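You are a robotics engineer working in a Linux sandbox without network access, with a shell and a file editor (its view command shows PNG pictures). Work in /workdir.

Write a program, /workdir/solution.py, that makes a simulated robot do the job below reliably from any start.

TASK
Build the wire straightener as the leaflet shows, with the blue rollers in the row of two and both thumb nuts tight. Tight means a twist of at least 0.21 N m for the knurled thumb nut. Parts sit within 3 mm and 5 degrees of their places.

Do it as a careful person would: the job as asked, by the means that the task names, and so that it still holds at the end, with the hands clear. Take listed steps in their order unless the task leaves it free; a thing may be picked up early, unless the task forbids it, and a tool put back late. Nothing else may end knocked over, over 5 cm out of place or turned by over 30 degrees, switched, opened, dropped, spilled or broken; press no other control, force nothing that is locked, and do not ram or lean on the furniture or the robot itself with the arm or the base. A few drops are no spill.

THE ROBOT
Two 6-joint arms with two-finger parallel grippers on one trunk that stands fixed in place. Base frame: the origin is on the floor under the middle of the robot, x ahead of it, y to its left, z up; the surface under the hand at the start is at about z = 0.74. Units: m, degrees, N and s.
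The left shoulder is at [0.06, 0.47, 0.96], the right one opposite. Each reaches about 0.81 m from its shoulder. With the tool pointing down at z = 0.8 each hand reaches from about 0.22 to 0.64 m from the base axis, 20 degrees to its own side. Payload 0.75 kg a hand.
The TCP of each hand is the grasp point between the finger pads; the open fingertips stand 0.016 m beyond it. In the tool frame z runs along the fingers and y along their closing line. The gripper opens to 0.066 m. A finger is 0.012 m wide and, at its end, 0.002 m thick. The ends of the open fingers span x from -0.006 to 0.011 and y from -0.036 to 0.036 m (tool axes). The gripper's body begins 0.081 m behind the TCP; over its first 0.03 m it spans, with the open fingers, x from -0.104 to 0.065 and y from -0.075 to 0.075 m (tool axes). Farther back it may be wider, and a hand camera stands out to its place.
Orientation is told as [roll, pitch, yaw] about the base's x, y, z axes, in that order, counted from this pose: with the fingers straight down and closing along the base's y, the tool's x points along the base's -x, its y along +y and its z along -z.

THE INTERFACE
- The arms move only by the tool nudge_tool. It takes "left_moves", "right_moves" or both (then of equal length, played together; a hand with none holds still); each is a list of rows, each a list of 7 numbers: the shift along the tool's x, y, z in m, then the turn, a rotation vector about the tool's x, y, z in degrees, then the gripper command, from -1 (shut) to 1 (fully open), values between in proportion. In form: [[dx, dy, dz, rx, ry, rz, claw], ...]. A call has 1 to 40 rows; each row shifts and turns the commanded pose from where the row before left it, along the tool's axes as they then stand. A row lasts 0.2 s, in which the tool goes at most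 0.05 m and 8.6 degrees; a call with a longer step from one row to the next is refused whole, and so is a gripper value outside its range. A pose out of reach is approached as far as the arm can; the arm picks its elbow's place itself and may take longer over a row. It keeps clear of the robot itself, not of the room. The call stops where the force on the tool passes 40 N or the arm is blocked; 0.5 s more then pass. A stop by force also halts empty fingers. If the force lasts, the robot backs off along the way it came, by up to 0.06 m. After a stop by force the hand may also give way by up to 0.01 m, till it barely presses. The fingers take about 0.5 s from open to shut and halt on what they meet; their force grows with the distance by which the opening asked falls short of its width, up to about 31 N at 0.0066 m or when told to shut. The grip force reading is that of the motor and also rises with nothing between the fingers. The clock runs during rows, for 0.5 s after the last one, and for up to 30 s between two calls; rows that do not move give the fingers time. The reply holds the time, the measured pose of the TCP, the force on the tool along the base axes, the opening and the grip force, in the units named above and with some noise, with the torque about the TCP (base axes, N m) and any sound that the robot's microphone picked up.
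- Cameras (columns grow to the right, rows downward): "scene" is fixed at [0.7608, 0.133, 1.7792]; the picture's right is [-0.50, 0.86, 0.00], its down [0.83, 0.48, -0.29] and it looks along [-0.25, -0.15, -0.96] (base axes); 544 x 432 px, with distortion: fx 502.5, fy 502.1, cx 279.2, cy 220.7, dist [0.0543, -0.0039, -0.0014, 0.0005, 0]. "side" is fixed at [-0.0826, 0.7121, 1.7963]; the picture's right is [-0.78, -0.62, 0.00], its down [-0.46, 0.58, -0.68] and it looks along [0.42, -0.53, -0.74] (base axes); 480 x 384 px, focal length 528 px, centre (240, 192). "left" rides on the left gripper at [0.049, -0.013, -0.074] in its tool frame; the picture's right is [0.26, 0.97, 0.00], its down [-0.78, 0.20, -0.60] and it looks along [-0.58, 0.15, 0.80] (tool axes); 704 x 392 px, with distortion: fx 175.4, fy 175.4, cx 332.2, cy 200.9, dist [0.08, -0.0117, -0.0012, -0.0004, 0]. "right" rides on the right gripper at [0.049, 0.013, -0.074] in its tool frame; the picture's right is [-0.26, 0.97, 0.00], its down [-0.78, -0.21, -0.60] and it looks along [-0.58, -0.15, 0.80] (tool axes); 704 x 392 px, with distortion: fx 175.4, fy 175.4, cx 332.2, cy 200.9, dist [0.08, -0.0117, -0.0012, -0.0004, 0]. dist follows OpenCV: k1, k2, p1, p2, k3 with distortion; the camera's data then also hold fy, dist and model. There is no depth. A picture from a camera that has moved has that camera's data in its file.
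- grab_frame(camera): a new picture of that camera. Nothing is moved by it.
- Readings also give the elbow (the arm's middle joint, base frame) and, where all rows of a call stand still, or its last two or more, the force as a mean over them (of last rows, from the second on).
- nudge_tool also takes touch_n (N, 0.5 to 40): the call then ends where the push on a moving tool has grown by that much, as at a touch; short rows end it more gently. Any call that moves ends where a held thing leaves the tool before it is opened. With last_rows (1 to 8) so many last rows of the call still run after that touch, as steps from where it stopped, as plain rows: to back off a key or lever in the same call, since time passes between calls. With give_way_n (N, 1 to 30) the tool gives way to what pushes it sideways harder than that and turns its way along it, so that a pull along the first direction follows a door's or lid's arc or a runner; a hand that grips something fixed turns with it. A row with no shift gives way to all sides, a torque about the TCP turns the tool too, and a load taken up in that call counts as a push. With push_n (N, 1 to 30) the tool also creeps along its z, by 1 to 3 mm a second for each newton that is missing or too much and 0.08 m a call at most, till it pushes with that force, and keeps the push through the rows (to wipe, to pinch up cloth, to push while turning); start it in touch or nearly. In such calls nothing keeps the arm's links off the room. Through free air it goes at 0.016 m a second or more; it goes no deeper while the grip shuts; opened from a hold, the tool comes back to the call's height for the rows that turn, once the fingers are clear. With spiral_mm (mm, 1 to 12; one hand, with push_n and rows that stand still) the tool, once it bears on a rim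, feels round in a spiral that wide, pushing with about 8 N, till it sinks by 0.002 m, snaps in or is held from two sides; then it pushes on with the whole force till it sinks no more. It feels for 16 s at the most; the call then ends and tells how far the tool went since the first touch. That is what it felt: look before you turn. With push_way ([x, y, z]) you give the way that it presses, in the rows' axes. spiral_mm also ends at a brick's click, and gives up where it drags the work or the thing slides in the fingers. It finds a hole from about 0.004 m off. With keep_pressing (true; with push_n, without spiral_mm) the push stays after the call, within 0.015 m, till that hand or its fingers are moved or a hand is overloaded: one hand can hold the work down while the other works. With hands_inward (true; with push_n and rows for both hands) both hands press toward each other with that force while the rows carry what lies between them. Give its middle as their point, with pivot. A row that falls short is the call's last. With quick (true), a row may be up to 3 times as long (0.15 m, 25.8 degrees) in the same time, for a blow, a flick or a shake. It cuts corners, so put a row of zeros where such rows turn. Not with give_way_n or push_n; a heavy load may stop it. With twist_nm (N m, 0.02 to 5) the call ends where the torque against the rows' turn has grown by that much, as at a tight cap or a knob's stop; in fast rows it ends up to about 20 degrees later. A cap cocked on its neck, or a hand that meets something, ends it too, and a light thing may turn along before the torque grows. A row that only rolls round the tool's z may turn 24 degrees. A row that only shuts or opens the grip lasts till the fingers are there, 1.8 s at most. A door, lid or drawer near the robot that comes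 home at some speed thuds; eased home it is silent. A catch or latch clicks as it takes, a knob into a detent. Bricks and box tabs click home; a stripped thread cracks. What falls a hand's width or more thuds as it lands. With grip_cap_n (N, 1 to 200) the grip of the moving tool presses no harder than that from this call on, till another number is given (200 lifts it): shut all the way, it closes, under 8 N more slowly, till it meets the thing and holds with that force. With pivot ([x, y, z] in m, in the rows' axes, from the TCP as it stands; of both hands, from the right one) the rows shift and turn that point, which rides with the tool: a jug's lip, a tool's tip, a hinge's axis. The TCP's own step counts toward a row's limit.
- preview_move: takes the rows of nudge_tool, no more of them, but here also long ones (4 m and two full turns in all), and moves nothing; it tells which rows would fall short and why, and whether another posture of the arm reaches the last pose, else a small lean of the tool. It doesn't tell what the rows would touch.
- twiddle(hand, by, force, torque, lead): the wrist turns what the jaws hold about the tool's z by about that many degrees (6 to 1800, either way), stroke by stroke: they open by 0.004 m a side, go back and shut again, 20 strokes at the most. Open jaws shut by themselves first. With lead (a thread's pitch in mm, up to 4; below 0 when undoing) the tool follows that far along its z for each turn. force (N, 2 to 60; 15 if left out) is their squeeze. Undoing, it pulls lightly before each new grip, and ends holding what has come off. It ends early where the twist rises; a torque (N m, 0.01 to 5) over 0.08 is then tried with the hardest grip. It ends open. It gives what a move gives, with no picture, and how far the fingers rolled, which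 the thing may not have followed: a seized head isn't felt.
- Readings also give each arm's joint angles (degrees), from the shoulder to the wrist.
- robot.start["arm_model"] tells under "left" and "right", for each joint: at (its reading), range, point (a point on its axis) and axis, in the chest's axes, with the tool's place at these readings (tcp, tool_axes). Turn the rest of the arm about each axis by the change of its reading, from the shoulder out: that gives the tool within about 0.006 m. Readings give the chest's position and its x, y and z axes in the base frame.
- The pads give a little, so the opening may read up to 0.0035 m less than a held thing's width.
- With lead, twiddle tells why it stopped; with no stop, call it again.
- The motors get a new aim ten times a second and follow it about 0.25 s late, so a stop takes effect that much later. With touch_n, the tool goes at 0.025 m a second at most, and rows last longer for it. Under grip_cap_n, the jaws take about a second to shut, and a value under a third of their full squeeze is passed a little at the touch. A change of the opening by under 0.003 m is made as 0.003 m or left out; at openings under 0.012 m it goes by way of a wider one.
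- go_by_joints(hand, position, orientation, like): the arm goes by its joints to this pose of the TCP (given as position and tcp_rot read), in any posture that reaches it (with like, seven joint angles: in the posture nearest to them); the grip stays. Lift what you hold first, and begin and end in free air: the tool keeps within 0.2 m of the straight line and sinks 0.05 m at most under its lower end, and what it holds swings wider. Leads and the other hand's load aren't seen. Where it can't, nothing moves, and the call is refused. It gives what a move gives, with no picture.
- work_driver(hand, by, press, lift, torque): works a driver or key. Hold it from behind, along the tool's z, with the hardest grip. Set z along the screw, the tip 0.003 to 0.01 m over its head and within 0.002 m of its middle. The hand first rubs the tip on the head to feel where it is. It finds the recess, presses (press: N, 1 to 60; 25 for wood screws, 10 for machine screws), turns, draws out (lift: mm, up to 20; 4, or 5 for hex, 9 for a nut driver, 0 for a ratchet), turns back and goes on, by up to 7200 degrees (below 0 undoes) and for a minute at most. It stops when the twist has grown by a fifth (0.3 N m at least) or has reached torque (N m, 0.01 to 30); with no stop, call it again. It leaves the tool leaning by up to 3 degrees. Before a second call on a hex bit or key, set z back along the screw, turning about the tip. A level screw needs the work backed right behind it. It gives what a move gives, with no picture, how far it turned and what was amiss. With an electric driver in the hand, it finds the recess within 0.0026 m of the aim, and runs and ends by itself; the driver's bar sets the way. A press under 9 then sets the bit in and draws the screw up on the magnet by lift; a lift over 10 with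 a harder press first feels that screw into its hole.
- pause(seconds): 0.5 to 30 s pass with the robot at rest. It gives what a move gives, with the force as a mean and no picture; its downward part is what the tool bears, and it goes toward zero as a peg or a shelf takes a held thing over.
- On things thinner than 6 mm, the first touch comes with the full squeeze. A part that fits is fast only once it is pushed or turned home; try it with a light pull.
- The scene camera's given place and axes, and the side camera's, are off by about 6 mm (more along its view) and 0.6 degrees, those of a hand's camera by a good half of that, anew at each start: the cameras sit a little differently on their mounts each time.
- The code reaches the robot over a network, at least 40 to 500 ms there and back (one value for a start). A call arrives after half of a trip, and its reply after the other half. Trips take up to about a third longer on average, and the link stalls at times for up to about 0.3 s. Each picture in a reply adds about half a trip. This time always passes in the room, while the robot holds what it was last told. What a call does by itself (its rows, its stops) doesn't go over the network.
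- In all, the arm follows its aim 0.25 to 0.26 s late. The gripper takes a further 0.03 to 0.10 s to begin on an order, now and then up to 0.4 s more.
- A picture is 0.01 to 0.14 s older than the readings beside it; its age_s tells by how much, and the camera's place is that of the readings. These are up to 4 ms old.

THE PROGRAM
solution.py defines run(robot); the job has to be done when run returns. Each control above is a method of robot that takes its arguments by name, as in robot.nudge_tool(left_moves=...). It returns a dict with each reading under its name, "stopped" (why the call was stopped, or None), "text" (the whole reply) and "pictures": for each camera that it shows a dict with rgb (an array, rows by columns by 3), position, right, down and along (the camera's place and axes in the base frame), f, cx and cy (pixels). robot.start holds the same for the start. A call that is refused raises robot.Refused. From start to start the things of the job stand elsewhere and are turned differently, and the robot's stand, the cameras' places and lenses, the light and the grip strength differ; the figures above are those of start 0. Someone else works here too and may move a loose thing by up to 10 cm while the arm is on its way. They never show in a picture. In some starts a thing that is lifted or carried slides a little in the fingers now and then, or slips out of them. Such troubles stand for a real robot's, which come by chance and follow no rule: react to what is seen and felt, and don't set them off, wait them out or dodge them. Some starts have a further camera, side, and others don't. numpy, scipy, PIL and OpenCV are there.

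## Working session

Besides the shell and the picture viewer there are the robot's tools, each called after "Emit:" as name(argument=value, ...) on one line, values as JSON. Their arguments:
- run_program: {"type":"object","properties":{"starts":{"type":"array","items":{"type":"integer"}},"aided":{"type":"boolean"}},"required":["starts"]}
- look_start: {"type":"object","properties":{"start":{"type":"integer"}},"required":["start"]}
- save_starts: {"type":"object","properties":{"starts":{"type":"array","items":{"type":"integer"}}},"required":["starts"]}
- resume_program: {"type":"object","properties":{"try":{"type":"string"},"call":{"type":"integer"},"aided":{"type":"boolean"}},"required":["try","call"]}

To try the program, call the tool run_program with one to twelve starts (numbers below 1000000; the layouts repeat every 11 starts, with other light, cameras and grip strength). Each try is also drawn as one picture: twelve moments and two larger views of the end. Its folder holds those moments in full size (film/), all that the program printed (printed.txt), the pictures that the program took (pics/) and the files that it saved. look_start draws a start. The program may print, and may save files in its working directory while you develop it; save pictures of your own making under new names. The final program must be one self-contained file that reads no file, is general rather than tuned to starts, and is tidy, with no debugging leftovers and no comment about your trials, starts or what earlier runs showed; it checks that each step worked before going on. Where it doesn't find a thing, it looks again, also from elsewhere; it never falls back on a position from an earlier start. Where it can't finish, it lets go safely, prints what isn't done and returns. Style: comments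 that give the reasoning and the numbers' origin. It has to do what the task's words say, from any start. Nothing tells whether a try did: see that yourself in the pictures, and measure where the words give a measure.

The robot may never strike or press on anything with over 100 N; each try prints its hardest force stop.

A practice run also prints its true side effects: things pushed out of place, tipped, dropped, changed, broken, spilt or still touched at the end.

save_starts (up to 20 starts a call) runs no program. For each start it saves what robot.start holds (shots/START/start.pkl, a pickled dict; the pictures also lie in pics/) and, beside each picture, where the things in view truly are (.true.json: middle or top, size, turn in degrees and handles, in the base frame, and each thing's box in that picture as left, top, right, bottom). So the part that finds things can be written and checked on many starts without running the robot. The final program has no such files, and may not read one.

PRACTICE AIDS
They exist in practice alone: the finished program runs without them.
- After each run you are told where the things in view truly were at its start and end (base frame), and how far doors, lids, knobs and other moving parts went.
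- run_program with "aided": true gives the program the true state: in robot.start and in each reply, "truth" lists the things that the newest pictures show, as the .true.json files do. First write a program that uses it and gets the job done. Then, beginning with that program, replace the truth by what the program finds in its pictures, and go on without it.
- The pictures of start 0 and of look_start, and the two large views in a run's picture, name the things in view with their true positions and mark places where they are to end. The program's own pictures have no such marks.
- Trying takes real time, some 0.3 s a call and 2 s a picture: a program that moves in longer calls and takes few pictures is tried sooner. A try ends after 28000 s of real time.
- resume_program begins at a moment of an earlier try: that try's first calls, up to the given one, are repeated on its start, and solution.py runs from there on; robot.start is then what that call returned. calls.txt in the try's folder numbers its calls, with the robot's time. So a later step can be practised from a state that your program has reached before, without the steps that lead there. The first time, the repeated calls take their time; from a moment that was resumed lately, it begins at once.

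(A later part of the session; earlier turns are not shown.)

```bash
cd /workdir; echo "== 89"; grep -v ' sight \|towing\|== cp' runs/030_start89/notes.txt | awk '$1>=196 && $1<=290' | cut -c1-130; echo "== 85";  grep -v ' sight \|towing\|== cp' runs/030_start85/notes.txt | awk '$1>=415 && $1<=520' | cut -c1-130
```

```text
== 89
196 t350 again axle [399.1 113.9 747.7] [ 0.7 -0.2 -0.2] 99 0.61 0.66
198 t354 gripped 10.60 [1.7 0.  0.9]
200 t360 hold 0.57 [-0.6  0.1 -0.6] [-1.6  5.9 -1.4]
200 t360 hover [-3.1 -0.5 -1.5] 6.12
202 t362 hold 0.47 [-2.   0.4  3.1] [-0.  -0.4 -0. ]
202 t362 hover [-2.5 -0.4 -5.1] 0.60
205 t367 peck 12.00 [ 0.1  0.5 15.7] [ 1.4 -2.3  7.1]
209 t373 peck 12.00 [ 0.3 -0.2 15. ] [ 0.9 -2.3  7. ]
210 t375 down [ 3.5 -5.1  7.4]
211 t377 down [  5.6 -12.    7.2]
212 t380 down [  8.  -19.8   7.1]
216 t384 seated axle [-0.3 -0.2 -0.1] 0.34 0.23 0.53
222 t393 seated axle [-0.4  0.1 10.2] 1.04 0.19 0.34
222 t393 MISS the axle is not on its seat [ 313.8 -135.6  768.7]
230 t408 seated axle [ 0.1  0.  -0.5] 0.46 0.10 0.21
244 t421 part axle False [ 277.1 -133.   747.9] 73 -0.32
244 t421 part axle False [ 237.6 -193.   748.1] 99 0.00
244 t421 part axle False [ 211.  -150.6  748. ] 99 0.00
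244 t421 part axle False [ 309.9 -193.3  748.3] 97 -0.29
244 t421 part axle False [ 259.6 -101.6  748.6] 92 0.00
244 t421 part axle False [ 285.9 -166.4  779.5] 0.59 0.57
244 t421 part axle False [ 285.9 -166.3  779.2] 0.80 0.55
244 t421 part axle False [ 279.6 -133.5  746.5] 97 -0.30
244 t421 part axle False [ 301.1 -191.4  747.4] 95 -0.32
244 t421 part axle False [ 287.9 -165.9  777.1] 0.23 0.56
244 t421 part axle False [ 285.9 -166.4  779.6] 0.87 0.55
244 t421 part axle False [ 303.7 -134.9  748.7] 99 0.60
244 t421 part axle False [ 324.4 -166.1  767. ] 89 0.00
244 t421 part axle True [ 323.1 -153.5  780. ] 0.19 1.08
244 t421 part axle True [ 318.5 -144.4  762.5] 99 0.71
244 t421 part axle False [ 319.5 -112.5  780. ] 0.14 0.00
244 t421 part axle False [ 330.8 -166.2  754.9] 120 0.41
244 t421 part axle False [ 323.2 -153.4  780.1] 1.00 1.04
244 t421 part axle False [ 350.4 -148.1  777.5] 0.50 0.75
244 t421 part axle False [ 325.9 -112.1  780. ] 0.05 0.30
244 t421 part axle False [ 350.4 -148.1  777.6] 0.46 0.75
244 t421 part axle False [ 369.9 -113.9  773. ] 124 0.38
244 t421 part axle False [371.4 -85.  748.8] 68 -0.32
244 t421 part axle False [ 393.2 -153.7  762. ] 0.35 0.00
244 t421 part axle False [ 392.  -124.1  781.7] 0.42 -0.21
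244 t421 part axle False [ 390.6 -114.1  780. ] 0.41 0.00
244 t421 part axle False [392.3 -84.6 767.6] 107 0.00
244 t421 part axle False [ 401.8 -124.4  780.4] 0.21 0.72
244 t421 part axle False [413.  -84.2 772.2] 0.07 0.62
244 t421 part axle False [411.2 -83.7 776.4] 0.11 0.52
244 t421 part axle False [ 408.8 -128.4  753.4] 132 0.59
244 t421 part axle False [ 409.2 -110.8  764.2] 103 -0.01
244 t421 part axle False [413.1 -84.3 774.1] 0.07 0.55
244 t421 plan axle [ 323.1 -153.5  780. ] 0.19 False 0.00 right -0.00 True
250 t456 part axle False [ 306.6 -143.6  766.1] 97 0.00
250 t456 part axle False [ 323.4 -168.4  766.4] 94 0.00
250 t456 part axle True [ 323.  -153.6  780.1] 0.78 0.86
250 t456 part axle False [ 315.6 -141.1  765.9] 98 0.46
250 t456 part axle False [ 344.9 -164.8  780. ] 0.42 0.00
250 t456 part axle False [ 349.8 -150.2  775.6] 0.52 0.62
250 t456 part axle False [ 324.5 -141.9  766.2] 100 0.39
250 t456 plan axle [ 323.  -153.6  780.1] 0.78 True 0.00 right -0.00 True
252 t464 again axle [ 323.  -153.6  779.9] [ 0.1 -0.1 -0.2] 0.81 0.54 0.15
258 t472 part axle False [ 306.9 -143.3  766.5] 101 0.00
258 t472 part axle False [ 323.4 -164.1  767. ] 104 0.32
258 t472 part axle True [ 322.9 -153.5  780.1] 1.18 0.87
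258 t472 part axle False [ 316.6 -146.   769.3] 122 0.53
258 t472 part axle False [ 345.1 -165.4  780. ] 0.08 0.00
258 t472 part axle False [ 324.2 -151.5  780.2] 22 0.60
258 t472 part axle False [ 324.9 -141.3  765.9] 98 0.42
258 t472 plan axle [ 322.9 -153.5  780.1] 1.18 True 0.00 right -0.00 True
260 t481 again axle [ 323.1 -153.5  780. ] [ 0.2 -0.  -0.1] 1.18 0.46 0.15
266 t488 part axle False [ 305.4 -143.3  776. ] 50 0.00
266 t488 part axle False [ 323.1 -167.8  766. ] 97 0.00
266 t488 part axle True [ 322.9 -153.8  780.1] 0.64 0.88
266 t488 part axle False [ 315.9 -141.5  766.2] 100 0.45
266 t488 part axle False [ 344.7 -165.5  780. ] 0.20 0.00
266 t488 part axle False [ 349.7 -150.4  775.3] 0.45 0.65
266 t488 part axle False [ 324.8 -141.5  766.3] 100 0.40
266 t488 plan axle [ 322.9 -153.8  780.1] 0.64 True 0.00 right -0.00 True
268 t496 again axle [ 323.2 -153.7  779.8] [ 0.4  0.1 -0.3] 0.71 0.47 0.15
274 t504 part axle False [ 305.8 -145.   780. ] 0.30 0.00
274 t504 part axle False [ 325.3 -166.6  767. ] 104 0.34
274 t504 part axle True [ 323.  -153.6  780.1] 0.76 0.86
274 t504 part axle False [ 316.6 -140.   765.9] 98 0.45
274 t504 part axle False [ 344.8 -165.9  780. ] 0.22 0.00
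274 t504 part axle False [ 324.4 -151.1  780. ] 25 0.57
274 t504 part axle False [ 325.  -141.2  766.5] 93 0.41
274 t504 plan axle [ 323.  -153.6  780.1] 0.76 True 0.00 right -0.00 True
276 t513 again axle [ 323.1 -153.7  779.9] [ 0.  -0.1 -0.2] 0.79 0.50 0.12
282 t520 part axle False [ 307.1 -143.9  766.5] 101 0.00
282 t520 part axle False [ 324.4 -166.7  764.6] 105 -0.01
282 t520 part axle True [ 323.  -153.5  780.1] 0.91 0.87
282 t520 part axle False [ 315.8 -141.1  766. ] 97 0.46
282 t520 part axle False [ 329.2 -163.3  752.1] 119 0.36
282 t520 part axle False [ 349.7 -150.4  776. ] 0.34 0.61
282 t520 part axle False [ 324.7 -141.1  766.1] 96 0.40
282 t520 plan axle [ 323.  -153.5  780.1] 0.91 True 0.00 right -0.00 True
284 t529 again axle [ 323.  -153.8  779.9] [ 0.  -0.3 -0.1] 0.94 0.49 0.11
290 t536 part axle False [ 305.3 -144.7  766.6] 92 0.33
290 t536 part axle False [ 323.1 -164.1  767.4] 106 0.35
290 t536 part axle True [ 322.9 -153.7  780.1] 0.96 0.85
290 t536 part axle False [ 313.6 -140.   766.8] 91 0.50
290 t536 part axle False [ 343.3 -165.1  780. ] 0.34 0.00
290 t536 part axle False [ 349.6 -150.3  775.4] 0.73 0.63
290 t536 part axle False [ 324.5 -141.3  766.5] 93 0.46
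290 t536 plan axle [ 322.9 -153.7  780.1] 0.96 True 0.00 right -0.00 True
== 85
419 t752 gripped 14.80 [1.3 0.2 0. ]
421 t758 hold 0.72 [-0.6  0.1  0.9] [0.1 2.6 0.1]
421 t758 hover [ 1.6 -1.  -1.1] 2.70
425 t764 peck 29 [-0.2  0.5 31.5] [-0.  -0.6 18.7]
427 t768 peck 20 [ 0.5 -0.2 22.6] [1.  0.6 9.9]
428 t770 down [4.3 4.1 5.8]
429 t772 down [ 5.5  5.7 -3.3]
433 t777 seated bush [ 0.  0. 24.] 0.04 0.03 0.02
439 t785 seated bush [0.8 1.2 4.1] 0.57 0.44 0.46
439 t785 MISS the bush is not on its seat [ 339.9 -113.4  772. ]
446 t792 seated bush [0.5 0.8 4.8] 1.09 0.38 0.43
453 t800 seated axle [0.1 0.1 3.3] 1.04 0.31 -0.04
467 t812 part bush True [ 345.3 -107.1  767.6] 0.19 1.26
467 t812 part bush False [462.5 -78.2 767. ] 0.10 -0.11
467 t812 part bush False [ 290.  -171.6  767.7] 97 0.00
467 t812 part bush False [ 282.2 -123.3  754.1] 89 -0.32
467 t812 part bush False [ 316.8 -108.4  751.2] 89 -0.31
467 t812 part axle False [ 353.7 -159.8  766.1] 99 0.62
467 t812 part axle False [ 417.4 -197.6  761.7] 27 -0.01
467 t812 part axle False [ 385. -144.  780.] 0.09 0.36
467 t812 part axle False [ 443.8 -118.2  780. ] 0.36 0.00
467 t812 part axle False [ 218.8 -120.   762. ] 0.00 0.00
467 t812 part axle False [ 284.6 -153.8  779.4] 0.64 0.57
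467 t812 part axle False [ 284.  -148.6  780.3] 0.46 0.29
467 t812 part axle False [ 279.3 -120.1  749.3] 93 -0.31
467 t812 part axle False [ 304.5 -180.2  748. ] 99 -0.32
467 t812 part axle False [ 284.7 -153.4  779.1] 0.78 -0.14
467 t812 part axle False [ 282.7 -146.7  780.1] 0.23 0.28
467 t812 part axle False [ 299.7 -108.7  762. ] 0.31 0.00
467 t812 part axle False [ 328.2 -167.   779.9] 0.27 -0.04
467 t812 part axle False [ 328.3 -150.3  790.5] 102 0.54
467 t812 part axle False [ 328.9 -144.9  797. ] 53 0.56
467 t812 part axle False [ 329.2 -114.1  749.5] 103 0.61
467 t812 part axle True [ 345.7 -151.2  766.4] 101 0.84
467 t812 part axle False [ 344.9 -105.5  780. ] 0.23 0.00
467 t812 part axle True [ 345.8 -151.4  766. ] 99 0.91
467 t812 part axle True [ 345.7 -147.5  766.1] 99 0.76
467 t812 part axle False [ 345.5 -120.3  766. ] 99 0.54
467 t812 part axle False [ 346.  -105.9  776.5] 0.31 -0.05
467 t812 part axle False [ 380.7 -145.9  780. ] 0.50 0.44
467 t812 part axle False [ 377.6 -128.   776.8] 0.97 0.44
467 t812 part axle False [387.7 -90.9 777.3] 0.24 -0.24
467 t812 part axle False [383.4 -83.9 804. ] 0.61 0.00
467 t812 part axle False [ 388.9 -142.3  780. ] 0.20 0.32
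467 t812 part axle False [ 387.2 -105.9  766.2] 100 0.00
467 t812 part axle False [401.2 -65.6 746.2] 96 -0.30
467 t812 part axle False [ 412.9 -133.2  750.7] 97 -0.32
467 t812 part axle False [ 425.3 -109.1  803.2] 1.30 -0.01
467 t812 part axle False [ 430.3 -106.2  777.9] 27 0.54
467 t812 part axle False [434.3 -83.1 765.2] 107 -0.00
467 t812 part axle False [424.5 -60.1 780. ] 0.30 0.00
467 t812 part axle False [ 430.1 -106.8  777.1] 0.36 0.45
467 t812 part axle False [455.6 -78.8 776.1] 0.26 0.39
467 t812 part axle False [455.4 -78.8 777.1] 0.19 -0.24
467 t812 part axle False [430.3 -54.  780. ] 0.23 0.00
467 t812 plan bush [ 345.3 -107.1  767.6] 0.19 True 6.00 right -0.00 False
469 t845 again bush [ 345.7 -107.   767.9] [0.3 0.1 0.2] 0.23 0.73 0.77
471 t848 gripped 14.80 [-0.9 -0.6 -0.3]
473 t852 hold 0.82 [ 0.  -0.  -0.1] [-0.   2.5  0. ]
474 t855 aside bush [ 337.4 -290.2  749.6] 2.80 -0.45 True
477 t859 plan axle [ 345.8 -151.4  766. ] 99 False 18.57 right -180 False
483 t868 part axle False [ 342.  -158.7  769.2] 75 0.51
483 t868 part axle True [ 345.4 -151.4  766.2] 100 0.86
483 t868 part axle True [ 345.4 -151.5  766.1] 99 0.86
483 t868 part axle False [ 345.1 -142.7  767.1] 104 0.55
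483 t868 plan axle [ 345.4 -151.5  766.1] 99 True 18.66 right -180 False
485 t878 again axle [ 345.5 -151.1  766.6] [0.1 0.4 0.5] 101 0.42 0.11
491 t886 part axle False [ 344.6 -159.1  766.4] 93 0.46
491 t886 part axle False [ 328.4 -151.4  789.9] 97 0.36
491 t886 part axle True [ 345.4 -151.4  765.9] 99 0.86
491 t886 part axle True [ 345.4 -151.4  765.9] 99 0.86
491 t886 part axle False [ 345.  -142.9  767.1] 104 0.56
491 t886 plan axle [ 345.4 -151.4  765.9] 99 True 18.56 right -180 False
493 t896 again axle [ 345.3 -151.2  766.5] [-0.   0.3  0.5] 99 0.40 0.10
499 t906 part axle False [ 349.  -161.   763.5] 101 0.51
499 t906 part axle False [ 328.8 -150.6  790.4] 93 0.41
499 t906 part axle True [ 345.3 -151.4  766.1] 99 0.86
499 t906 part axle True [ 345.3 -151.5  766. ] 99 0.87
499 t906 part axle False [ 344.8 -143.2  767.1] 104 0.55
499 t906 plan axle [ 345.3 -151.5  766. ] 99 True 18.60 right -180 False
501 t916 again axle [ 345.2 -150.9  766.3] [-0.1  0.6  0.3] 99 0.44 0.09
507 t925 part axle False [ 341.8 -157.4  780. ] 0.49 0.51
507 t925 part axle False [ 328.  -151.3  789.8] 98 0.39
507 t925 part axle True [ 345.3 -151.7  766.1] 99 0.84
507 t925 part axle True [ 345.3 -151.7  766.1] 99 0.85
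507 t925 part axle False [ 344.9 -142.7  767.1] 104 0.53
507 t925 plan axle [ 345.3 -151.7  766.1] 99 True 18.63 right -180 False
509 t936 again axle [ 345.5 -151.5  766.6] [0.2 0.2 0.5] 99 0.36 0.08
515 t945 part axle False [ 341.9 -157.3  780. ] 0.38 0.52
515 t945 part axle False [ 325.7 -148.7  790.2] 95 0.37
515 t945 part axle True [ 345.4 -151.5  765.9] 99 0.85
515 t945 part axle True [ 345.4 -151.5  765.9] 98 0.85
515 t945 part axle False [ 345.  -142.5  767.1] 104 0.55
515 t945 plan axle [ 345.4 -151.5  765.9] 98 True 18.52 right -180 False
517 t953 again axle [ 345.5 -151.3  766.5] [0.1 0.2 0.6] 99 0.41 0.11
```

```bash
cd /workdir; grep -v ' sight \|towing\|== cp\| part ' runs/030_start85/notes.txt | awk '$1>=125 && $1<=420' | cut -c1-120 | grep -v 'again\|plan'
```

```text
127 t230 gripped 10.50 [ 0.6  0.2 -0.5]
129 t236 hold 0.43 [ 0.4 -0.2  0.4] [-0.2 -2.5  0.1]
129 t236 hover [-3.3  1.8 -1.2] 2.27
132 t241 peck 12.00 [-0.3  0.4 15.3] [ 0.9 -0.9  0.4]
133 t242 down [ 1.1 -1.   0.1]
137 t247 seated axle [ 0.4 -0.1 -0.9] 1.01 0.52 0.44
141 t254 gripped 10.50 [ 0.8 -0.5 -0.2]
143 t259 hold 0.52 [-0.2 -0.4 -0.3] [-0.2 -1.1  0.2]
143 t259 hover [-1.8 -1.7 -0.7] 1.15
148 t267 peck 12.00 [ 0.9  0.6 14.5] [ 0.6 -1.3  4.4]
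149 t268 down [ 0.9 -1.5 -1.1]
153 t273 seated axle [ 0.2 -0.4 -0.8] 1.21 0.57 0.37
160 t285 gripped 10.50 [0.5 0.4 0.8]
162 t290 hold 0.51 [-0.1 -0.5 -1.6] [-0.  -1.1  0. ]
162 t290 hover [-1.1 -0.1  3.8] 1.16
167 t299 peck 12.00 [-1.  -0.9 15.6] [ 0.5 -1.7  9.7]
172 t306 peck 12.00 [-0.9  0.4 15. ] [ 0.8 -2.5  4.1]
173 t308 down [ 0.2 -1.5  0.7]
177 t312 seated axle [ 0.1 -0.2 -1.1] 0.59 0.47 0.32
184 t325 gripped 10.50 [-0.9  0.7 -0.5]
186 t332 hold 0.49 [ 2.4 -0.2  1.2] [-0.7 -0.5  0.3]
186 t332 hover [-3.   1.6 -2.3] 0.69
191 t339 peck 12.00 [ 0.   1.2 13.2] [ 0.6 -0.   0.4]
192 t340 down [ 1.  -0.5  0.8]
196 t345 seated axle [ 0.4 -0.3 -0.4] 1.16 0.52 0.37
206 t366 gripped 10.50 [1.4 0.2 0.4]
208 t374 hold 0.59 [-2.8 -0.1  3.6] [-0.2  0.5 -0.2]
208 t374 hover [-2.5 -1.1  1. ] 0.56
211 t379 peck 12.00 [ 0.3  0.4 14.7] [-0.5 -0.4  2.6]
212 t381 down [ 0.1 -1.9  3.5]
213 t383 down [-0.4 -5.2  3.7]
214 t385 down [ -0.8 -10.1   3.2]
218 t389 seated axle [ 0.2  0.5 11.9] 0.52 0.27 0.37
224 t399 seated axle [ 0.1 -0.6  1.1] 0.65 0.35 0.42
231 t411 gripped 14.40 [ 1.2 -0.2  0.2]
233 t415 hold 0.68 [ 0.7 -0.1 -0.2] [-0.  -0.2  0. ]
233 t415 hover [-1.4 -1.5  3.8] 0.49
237 t422 peck 29 [-0.2 -0.3 32.6] [ 0.5 -0.9 21.3]
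241 t428 peck 20 [ 0.   0.2 21.9] [ 2.3 -3.2 22. ]
244 t433 peck 20 [ 0.1 -0.3 22.3] [ 2.2 -2.5 20.3]
246 t436 peck 20 [-0.1 -0.1 23.1] [ 2.3 -2.2 21.8]
251 t444 peck 20 [-1.1 -0.5 24.3] [ 2.5 -4.3 20.9]
256 t452 peck 20 [-0.6  0.8 22.4] [ 3.5 -2.5 20. ]
261 t459 peck 20 [-0.4  0.1 21.4] [ 1.5 -3.3 21.4]
266 t466 peck 20 [-0.1  1.1 22.9] [ 2.5 -1.4 14.9]
267 t468 down [ 1.1 -0.9  4. ]
268 t470 down [ 1.3 -1.1  1.8]
269 t472 down [ 2.5 -2.2  1.4]
273 t477 seated bush [ 0.2 -0.2 -0.6] 0.36 0.70 0.78
277 t487 gripped 14.80 [ 0.2 -0.5 -1.3]
280 t498 hold 0.61 [-3.3  1.2  6.2] [-1.7  8.5 -0.9]
280 t498 MISS the bush has slid in the fingers [ 377.3 -129.1  772. ]
282 t506 hold 0.68 [-0.4  0.3  0.9] [ 0.  -0.2  0. ]
283 t508 aside bush [341.1 221.  749.6] 0.22 -0.56 True
306 t542 gripped 14.40 [ 0.6 -0.8 -0.9]
308 t549 hold 0.49 [ 0.7 -0.  -0.9] [-0.  -0.3 -0. ]
308 t549 hover [0.2 0.4 3.3] 0.16
311 t554 peck 29 [ 0.5  0.2 31.6] [ 0.2  0.5 20. ]
313 t558 peck 20 [ 0.2 -0.6 22.9] [ 1.3 -2.5 20.9]
316 t562 peck 20 [-0.2 -0.1 23.4] [ 1.5 -2.8 20.4]
320 t568 peck 20 [-0.2 -0.5 22.6] [ 1.9 -2.8 21.9]
323 t573 peck 20 [-0.1  0.1 23.6] [ 1.4 -3.4 21.7]
328 t581 peck 20 [-0.3  0.6 23.4] [ 0.1 -0.4  7.8]
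329 t583 down [-0.1  0.   0.7]
333 t587 seated bush [ 0.1 -0.2  0. ] 1.04 0.64 -0.02
349 t622 gripped 14.80 [ 0.3 -0.7  0.3]
352 t632 hold 0.57 [ 0.5 -0.4 -0.2] [-0.   2.1 -0. ]
352 t632 hover [-0.8  0.   2.7] 2.20
357 t640 peck 29 [ 0.1  0.2 32.5] [ 0.7 -0.5 22.3]
359 t644 peck 20 [ 0.5 -0.3 22.8] [ 0.9 -3.4 22.7]
363 t650 peck 20 [-0.3 -0.2 22.4] [ 0.2 -4.6 21.5]
365 t653 peck 20 [-0.2 -0.3 23.1] [ 0.5 -1.5 14.6]
366 t655 down [-0.4 -1.8  3.1]
367 t657 down [-0.2 -2.3  2.8]
368 t659 down [ 0.  -3.5  2.7]
372 t664 seated bush [-0.5  0.7  1.3] 1.19 0.55 -0.07
378 t674 seated bush [ 0.3 -0.2 -0.7] 0.55 0.74 0.78
394 t704 gripped 14.80 [ 0.  -0.7 -0.8]
396 t710 hold 0.56 [-0.5  0.3  0.5] [ 0.2  0.2 -0.4]
396 t710 hover [ 1.8 -1.8  6.3] 0.56
401 t718 peck 29 [-0.8  0.3 31.3] [ 1.1 -1.  20.7]
406 t725 peck 20 [ 0.  -0.3 23.2] [-0.4 -0.9  9.6]
407 t728 down [-0.1 -2.   0.4]
411 t732 seated bush [-0.1  0.4  0.1] 0.75 0.71 0.74
419 t752 gripped 14.80 [1.3 0.2 0. ]
```

```bash
cd /workdir/dev; cat > t9.py <<'E'
import re,glob,numpy as np,collections
H=collections.defaultdict(list)
for f in sorted(glob.glob('/workdir/runs/0[23][04567]_*/notes.txt')):
    if f.split('/')[3][:3] in('020',): continue
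    kind=None;L=[l for l in open(f) if ' sight ' not in l and ' part ' not in l]
    for i,l in enumerate(L):
        w=l.split()
        if len(w)>3 and w[2]=='plan': kind=w[3]
        if len(w)>3 and w[2]=='peck':
            v=[float(x) for x in re.findall(r'-?\d+\.?\d*',l.split('peck')[1])]
            H[kind,round(v[0],1)].append((v[6],np.hypot(v[4]-v[1],v[5]-v[2]),f.split('/')[3],w[0]))
for k in sorted(H):
    h=np.array([x[0] for x in H[k]])-k[1]
    print(k,len(h),' '.join('%d:%d'%(b,c) for b,c in sorted(collections.Counter(np.floor(h).astype(int)).items())))
print()
for f in sorted(glob.glob('/workdir/runs/0[23][04567]_*/notes.txt')):
    L=[l for l in open(f) if ' sight ' not in l and ' part ' not in l]
    for i,l in enumerate(L):
        w=l.split()
        if len(w)>3 and w[2]=='plan': kind=w[3]
        if len(w)>3 and w[2]=='down':
            v=[float(x) for x in re.findall(r'-?\d+\.?\d*',l.split('down')[1])]
            if np.hypot(v[0],v[1])>3.5 or v[2]>5: print(f.split('/')[3],kind,l.strip(),'|',next(m for m in L[i:] if 'seated' in m).strip()[-45:])
E
python3 t9.py
```

```text
('axle', 12.0) 335 -19:1 -14:1 -13:6 -12:25 -11:36 -10:55 -9:38 -8:36 -7:23 -6:6 -5:8 -4:7 -3:25 -2:23 -1:33 0:7 2:4 8:1
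('blue', 17.0) 131 -14:1 -13:25 -12:33 -11:14 -10:3 -9:2 -8:1 -6:1 -4:1 -3:15 -2:12 -1:9 0:14
('blue', 26.0) 96 -14:3 -13:8 -12:16 -11:26 -10:16 -9:13 -8:1 -6:1 -4:3 -3:9
('bush', 20.0) 343 -15:1 -14:3 -13:12 -12:25 -11:58 -10:48 -9:27 -8:22 -7:6 -6:10 -5:9 -4:7 -3:4 -2:11 -1:27 0:38 1:24 2:11
('bush', 29.0) 218 -16:1 -15:2 -14:4 -13:11 -12:23 -11:54 -10:66 -9:31 -8:15 -7:8 -6:2 1:1
('nut', 11.0) 70 -9:3 -8:1 -7:2 -6:5 -5:5 -4:9 -3:21 -2:17 -1:7
('plate', 9.0) 45 -9:2 -8:11 -7:17 -6:2 -5:5 -4:3 0:2 1:1 2:2
('plate', 17.5) 32 -14:2 -13:6 -12:10 -11:7 -10:3 -9:2 -8:1 -7:1
('white', 17.0) 330 -15:1 -14:5 -13:32 -12:42 -11:21 -10:11 -9:3 -8:2 -5:4 -4:8 -3:26 -2:92 -1:36 0:17 1:15 2:13 3:2
('white', 26.0) 139 -15:1 -14:2 -13:16 -12:12 -11:45 -10:34 -9:15 -8:6 -7:1 -3:5 -2:1 1:1

024_start34 axle 334 t590 down [-8.1  9.1 -6.2] | 4 seated axle [-1.1 -0.8  1.8] 0.41 0.13 0.09
024_start34 white 1226 t1960 down [2.4 2.  7.9] |  seated white [ 0.  -0.9  4.7] 1.95 0.68 0.20
024_start34 white 1227 t1962 down [3.8 3.1 4.5] |  seated white [ 0.  -0.9  4.7] 1.95 0.68 0.20
024_start34 white 1228 t1964 down [4.8 4.  0.8] |  seated white [ 0.  -0.9  4.7] 1.95 0.68 0.20
024_start35 bush 498 t945 down [ 2.5 -2.7  1.9] | 0 seated bush [-0.4  0.3 -0. ] 0.96 0.73 0.07
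024_start36 bush 363 t622 down [-2.  -7.3 10.3] | 9 seated bush [-0.5  0.2 -0.5] 0.57 0.43 0.05
024_start36 bush 364 t624 down [ -6.  -12.4   1.3] | 9 seated bush [-0.5  0.2 -0.5] 0.57 0.43 0.05
024_start36 bush 415 t710 down [-1.2 -7.8 10.9] | t718 seated bush [0.3 0.1 0.4] 0.80 0.58 0.43
024_start36 bush 416 t712 down [ -4.4 -12.6   5.7] | t718 seated bush [0.3 0.1 0.4] 0.80 0.58 0.43
024_start36 bush 417 t714 down [ -7.6 -16.8  -3.1] | t718 seated bush [0.3 0.1 0.4] 0.80 0.58 0.43
024_start39 bush 293 t501 down [ 1.7 -3.1 -0.1] | 5 seated bush [ 0.5 -0.1 -0.7] 0.65 0.76 0.78
024_start39 bush 318 t539 down [-1.  -4.2  8.6] |  seated bush [ 0.1  0.3 -0.1] 0.68 0.53 -0.16
024_start39 bush 319 t541 down [-0.6 -7.5  8.4] |  seated bush [ 0.1  0.3 -0.1] 0.68 0.53 -0.16
024_start39 bush 320 t543 down [ -0.6 -10.9   7.9] |  seated bush [ 0.1  0.3 -0.1] 0.68 0.53 -0.16
024_start43 bush 256 t457 down [ 2.7 -2.7  2.4] | 1 seated bush [-0.2 -0.   2. ] 0.79 0.73 0.24
024_start43 white 459 t804 down [0.4 4.6 1.7] |  seated white [ 0.5 -0.   0.1] 1.39 0.73 0.20
024_start43 white 460 t806 down [0.5 5.3 1.7] |  seated white [ 0.5 -0.   0.1] 1.39 0.73 0.20
024_start43 white 461 t808 down [0.5 5.5 1.7] |  seated white [ 0.5 -0.   0.1] 1.39 0.73 0.20
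026_start56 axle 170 t298 down [ 1.4 -4.1  0.8] | t303 seated axle [0.7 0.1 5.7] 0.55 0.42 0.50
026_start57 bush 384 t689 down [ 0.7 -0.4 12.1] | t699 seated bush [0.1 0.2 1.2] 0.21 0.68 0.68
026_start57 bush 385 t691 down [ 1.4 -1.6 11.6] | t699 seated bush [0.1 0.2 1.2] 0.21 0.68 0.68
026_start57 bush 386 t694 down [ 1.7 -2.  11.1] | t699 seated bush [0.1 0.2 1.2] 0.21 0.68 0.68
026_start60 axle 419 t797 down [ 3.2 -3.1  0.2] | 1 seated axle [ 0.6 -0.3 -0.4] 0.98 0.53 0.43
026_start60 bush 651 t1211 down [ 2.4 -3.1  1.9] | 7 seated bush [-0.2  0.3 -0.4] 0.82 0.61 0.07
026_start60 bush 652 t1213 down [ 3.6 -4.6  1.6] | 7 seated bush [-0.2  0.3 -0.4] 0.82 0.61 0.07
026_start62 axle 220 t376 down [ 1.2 -3.9 -0.4] | t380 seated axle [0.3 0.  1.4] 0.92 0.57 0.37
026_start63 bush 299 t559 down [ 2.9 -2.6  2.4] | 4 seated bush [-0.1  0.4  1.4] 1.15 0.77 0.28
026_start64 bush 400 t788 down [ 1.8 -3.1  2. ] | 4 seated bush [-0.4  0.2  1.3] 0.63 0.76 0.77
026_start67 bush 338 t621 down [ 0.5 -4.5  2. ] | 5 seated bush [-0.6 -0.4  0.1] 0.17 0.68 0.29
027_start69 bush 501 t872 down [ 0.6 -3.5  3.6] |  seated bush [ 0.3 -0.   0.4] 1.33 0.55 -0.13
027_start69 bush 502 t874 down [ 0.9 -5.   2.2] |  seated bush [ 0.3 -0.   0.4] 1.33 0.55 -0.13
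027_start70 axle 310 t565 down [-3.3 -2.2 -0.9] | 0 seated axle [-0.  -0.1 -0.1] 0.37 0.60 0.37
027_start72 axle 216 t396 down [ 1.1 -3.4  1.3] | t401 seated axle [0.1 0.1 0.2] 0.69 0.45 0.01
027_start72 axle 260 t467 down [ 2.  -5.9  5.3] | 6 seated axle [-0.1 -0.5 11.9] 1.02 0.41 0.17
027_start72 axle 261 t470 down [ 3.2 -8.9  4. ] | 6 seated axle [-0.1 -0.5 11.9] 1.02 0.41 0.17
027_start72 axle 262 t472 down [  4.7 -12.6   3.8] | 6 seated axle [-0.1 -0.5 11.9] 1.02 0.41 0.17
027_start77 bush 338 t578 down [ 2.  -2.9  1. ] | 2 seated bush [-0.6  0.6  1.1] 0.35 0.76 0.84
027_start79 axle 209 t372 down [ 2.5 -3.5  1.2] | 7 seated axle [ 0.2 -0.2 -0.3] 0.83 0.51 0.36
030_start85 axle 213 t383 down [-0.4 -5.2  3.7] | 9 seated axle [ 0.2  0.5 11.9] 0.52 0.27 0.37
030_start85 axle 214 t385 down [ -0.8 -10.1   3.2] | 9 seated axle [ 0.2  0.5 11.9] 0.52 0.27 0.37
030_start85 bush 428 t770 down [4.3 4.1 5.8] | t777 seated bush [ 0.  0. 24.] 0.04 0.03 0.02
030_start85 bush 429 t772 down [ 5.5  5.7 -3.3] | t777 seated bush [ 0.  0. 24.] 0.04 0.03 0.02
030_start86 bush 355 t646 down [ 0.6 -0.3  5.2] | 3 seated bush [-0.4  0.   1.3] 0.56 0.77 0.78
030_start87 axle 214 t400 down [ 3.8 -4.6  4.3] | 9 seated axle [-0.  -0.1 -0.3] 0.37 0.53 0.34
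030_start87 axle 215 t402 down [ 5.8 -7.6  2.6] | 9 seated axle [-0.  -0.1 -0.3] 0.37 0.53 0.34
030_start87 axle 216 t404 down [  7.6 -10.2   0.4] | 9 seated axle [-0.  -0.1 -0.3] 0.37 0.53 0.34
030_start87 white 641 t1150 down [ 3.5 -0.2  0.6] | 155 seated white [0.5 0.7 0.1] 1.39 0.78 0.40
030_start88 bush 370 t662 down [ 1.7 -3.5  6.5] | 1 seated bush [-0.2  0.   1.6] 1.09 0.68 0.72
030_start88 bush 371 t664 down [ 1.5 -3.2  1.5] | 1 seated bush [-0.2  0.   1.6] 1.09 0.68 0.72
030_start88 bush 372 t667 down [ 1.9 -4.1  0.8] | 1 seated bush [-0.2  0.   1.6] 1.09 0.68 0.72
030_start89 axle 210 t375 down [ 3.5 -5.1  7.4] | 4 seated axle [-0.3 -0.2 -0.1] 0.34 0.23 0.53
030_start89 axle 211 t377 down [  5.6 -12.    7.2] | 4 seated axle [-0.3 -0.2 -0.1] 0.34 0.23 0.53
030_start89 axle 212 t380 down [  8.  -19.8   7.1] | 4 seated axle [-0.3 -0.2 -0.1] 0.34 0.23 0.53
030_start90 bush 402 t750 down [ 2.4 -5.9 11.6] | 0 seated bush [-0.   0.2  1.3] 1.01 0.68 0.78
030_start90 bush 403 t752 down [ 3.7 -9.2  9.6] | 0 seated bush [-0.   0.2  1.3] 1.01 0.68 0.78
030_start90 bush 404 t755 down [  4.9 -12.9   7.5] | 0 seated bush [-0.   0.2  1.3] 1.01 0.68 0.78
030_start91 bush 452 t779 down [-0.7 -3.9  1.4] | 784 seated bush [0.  0.6 4.2] 0.56 0.68 -0.10
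```

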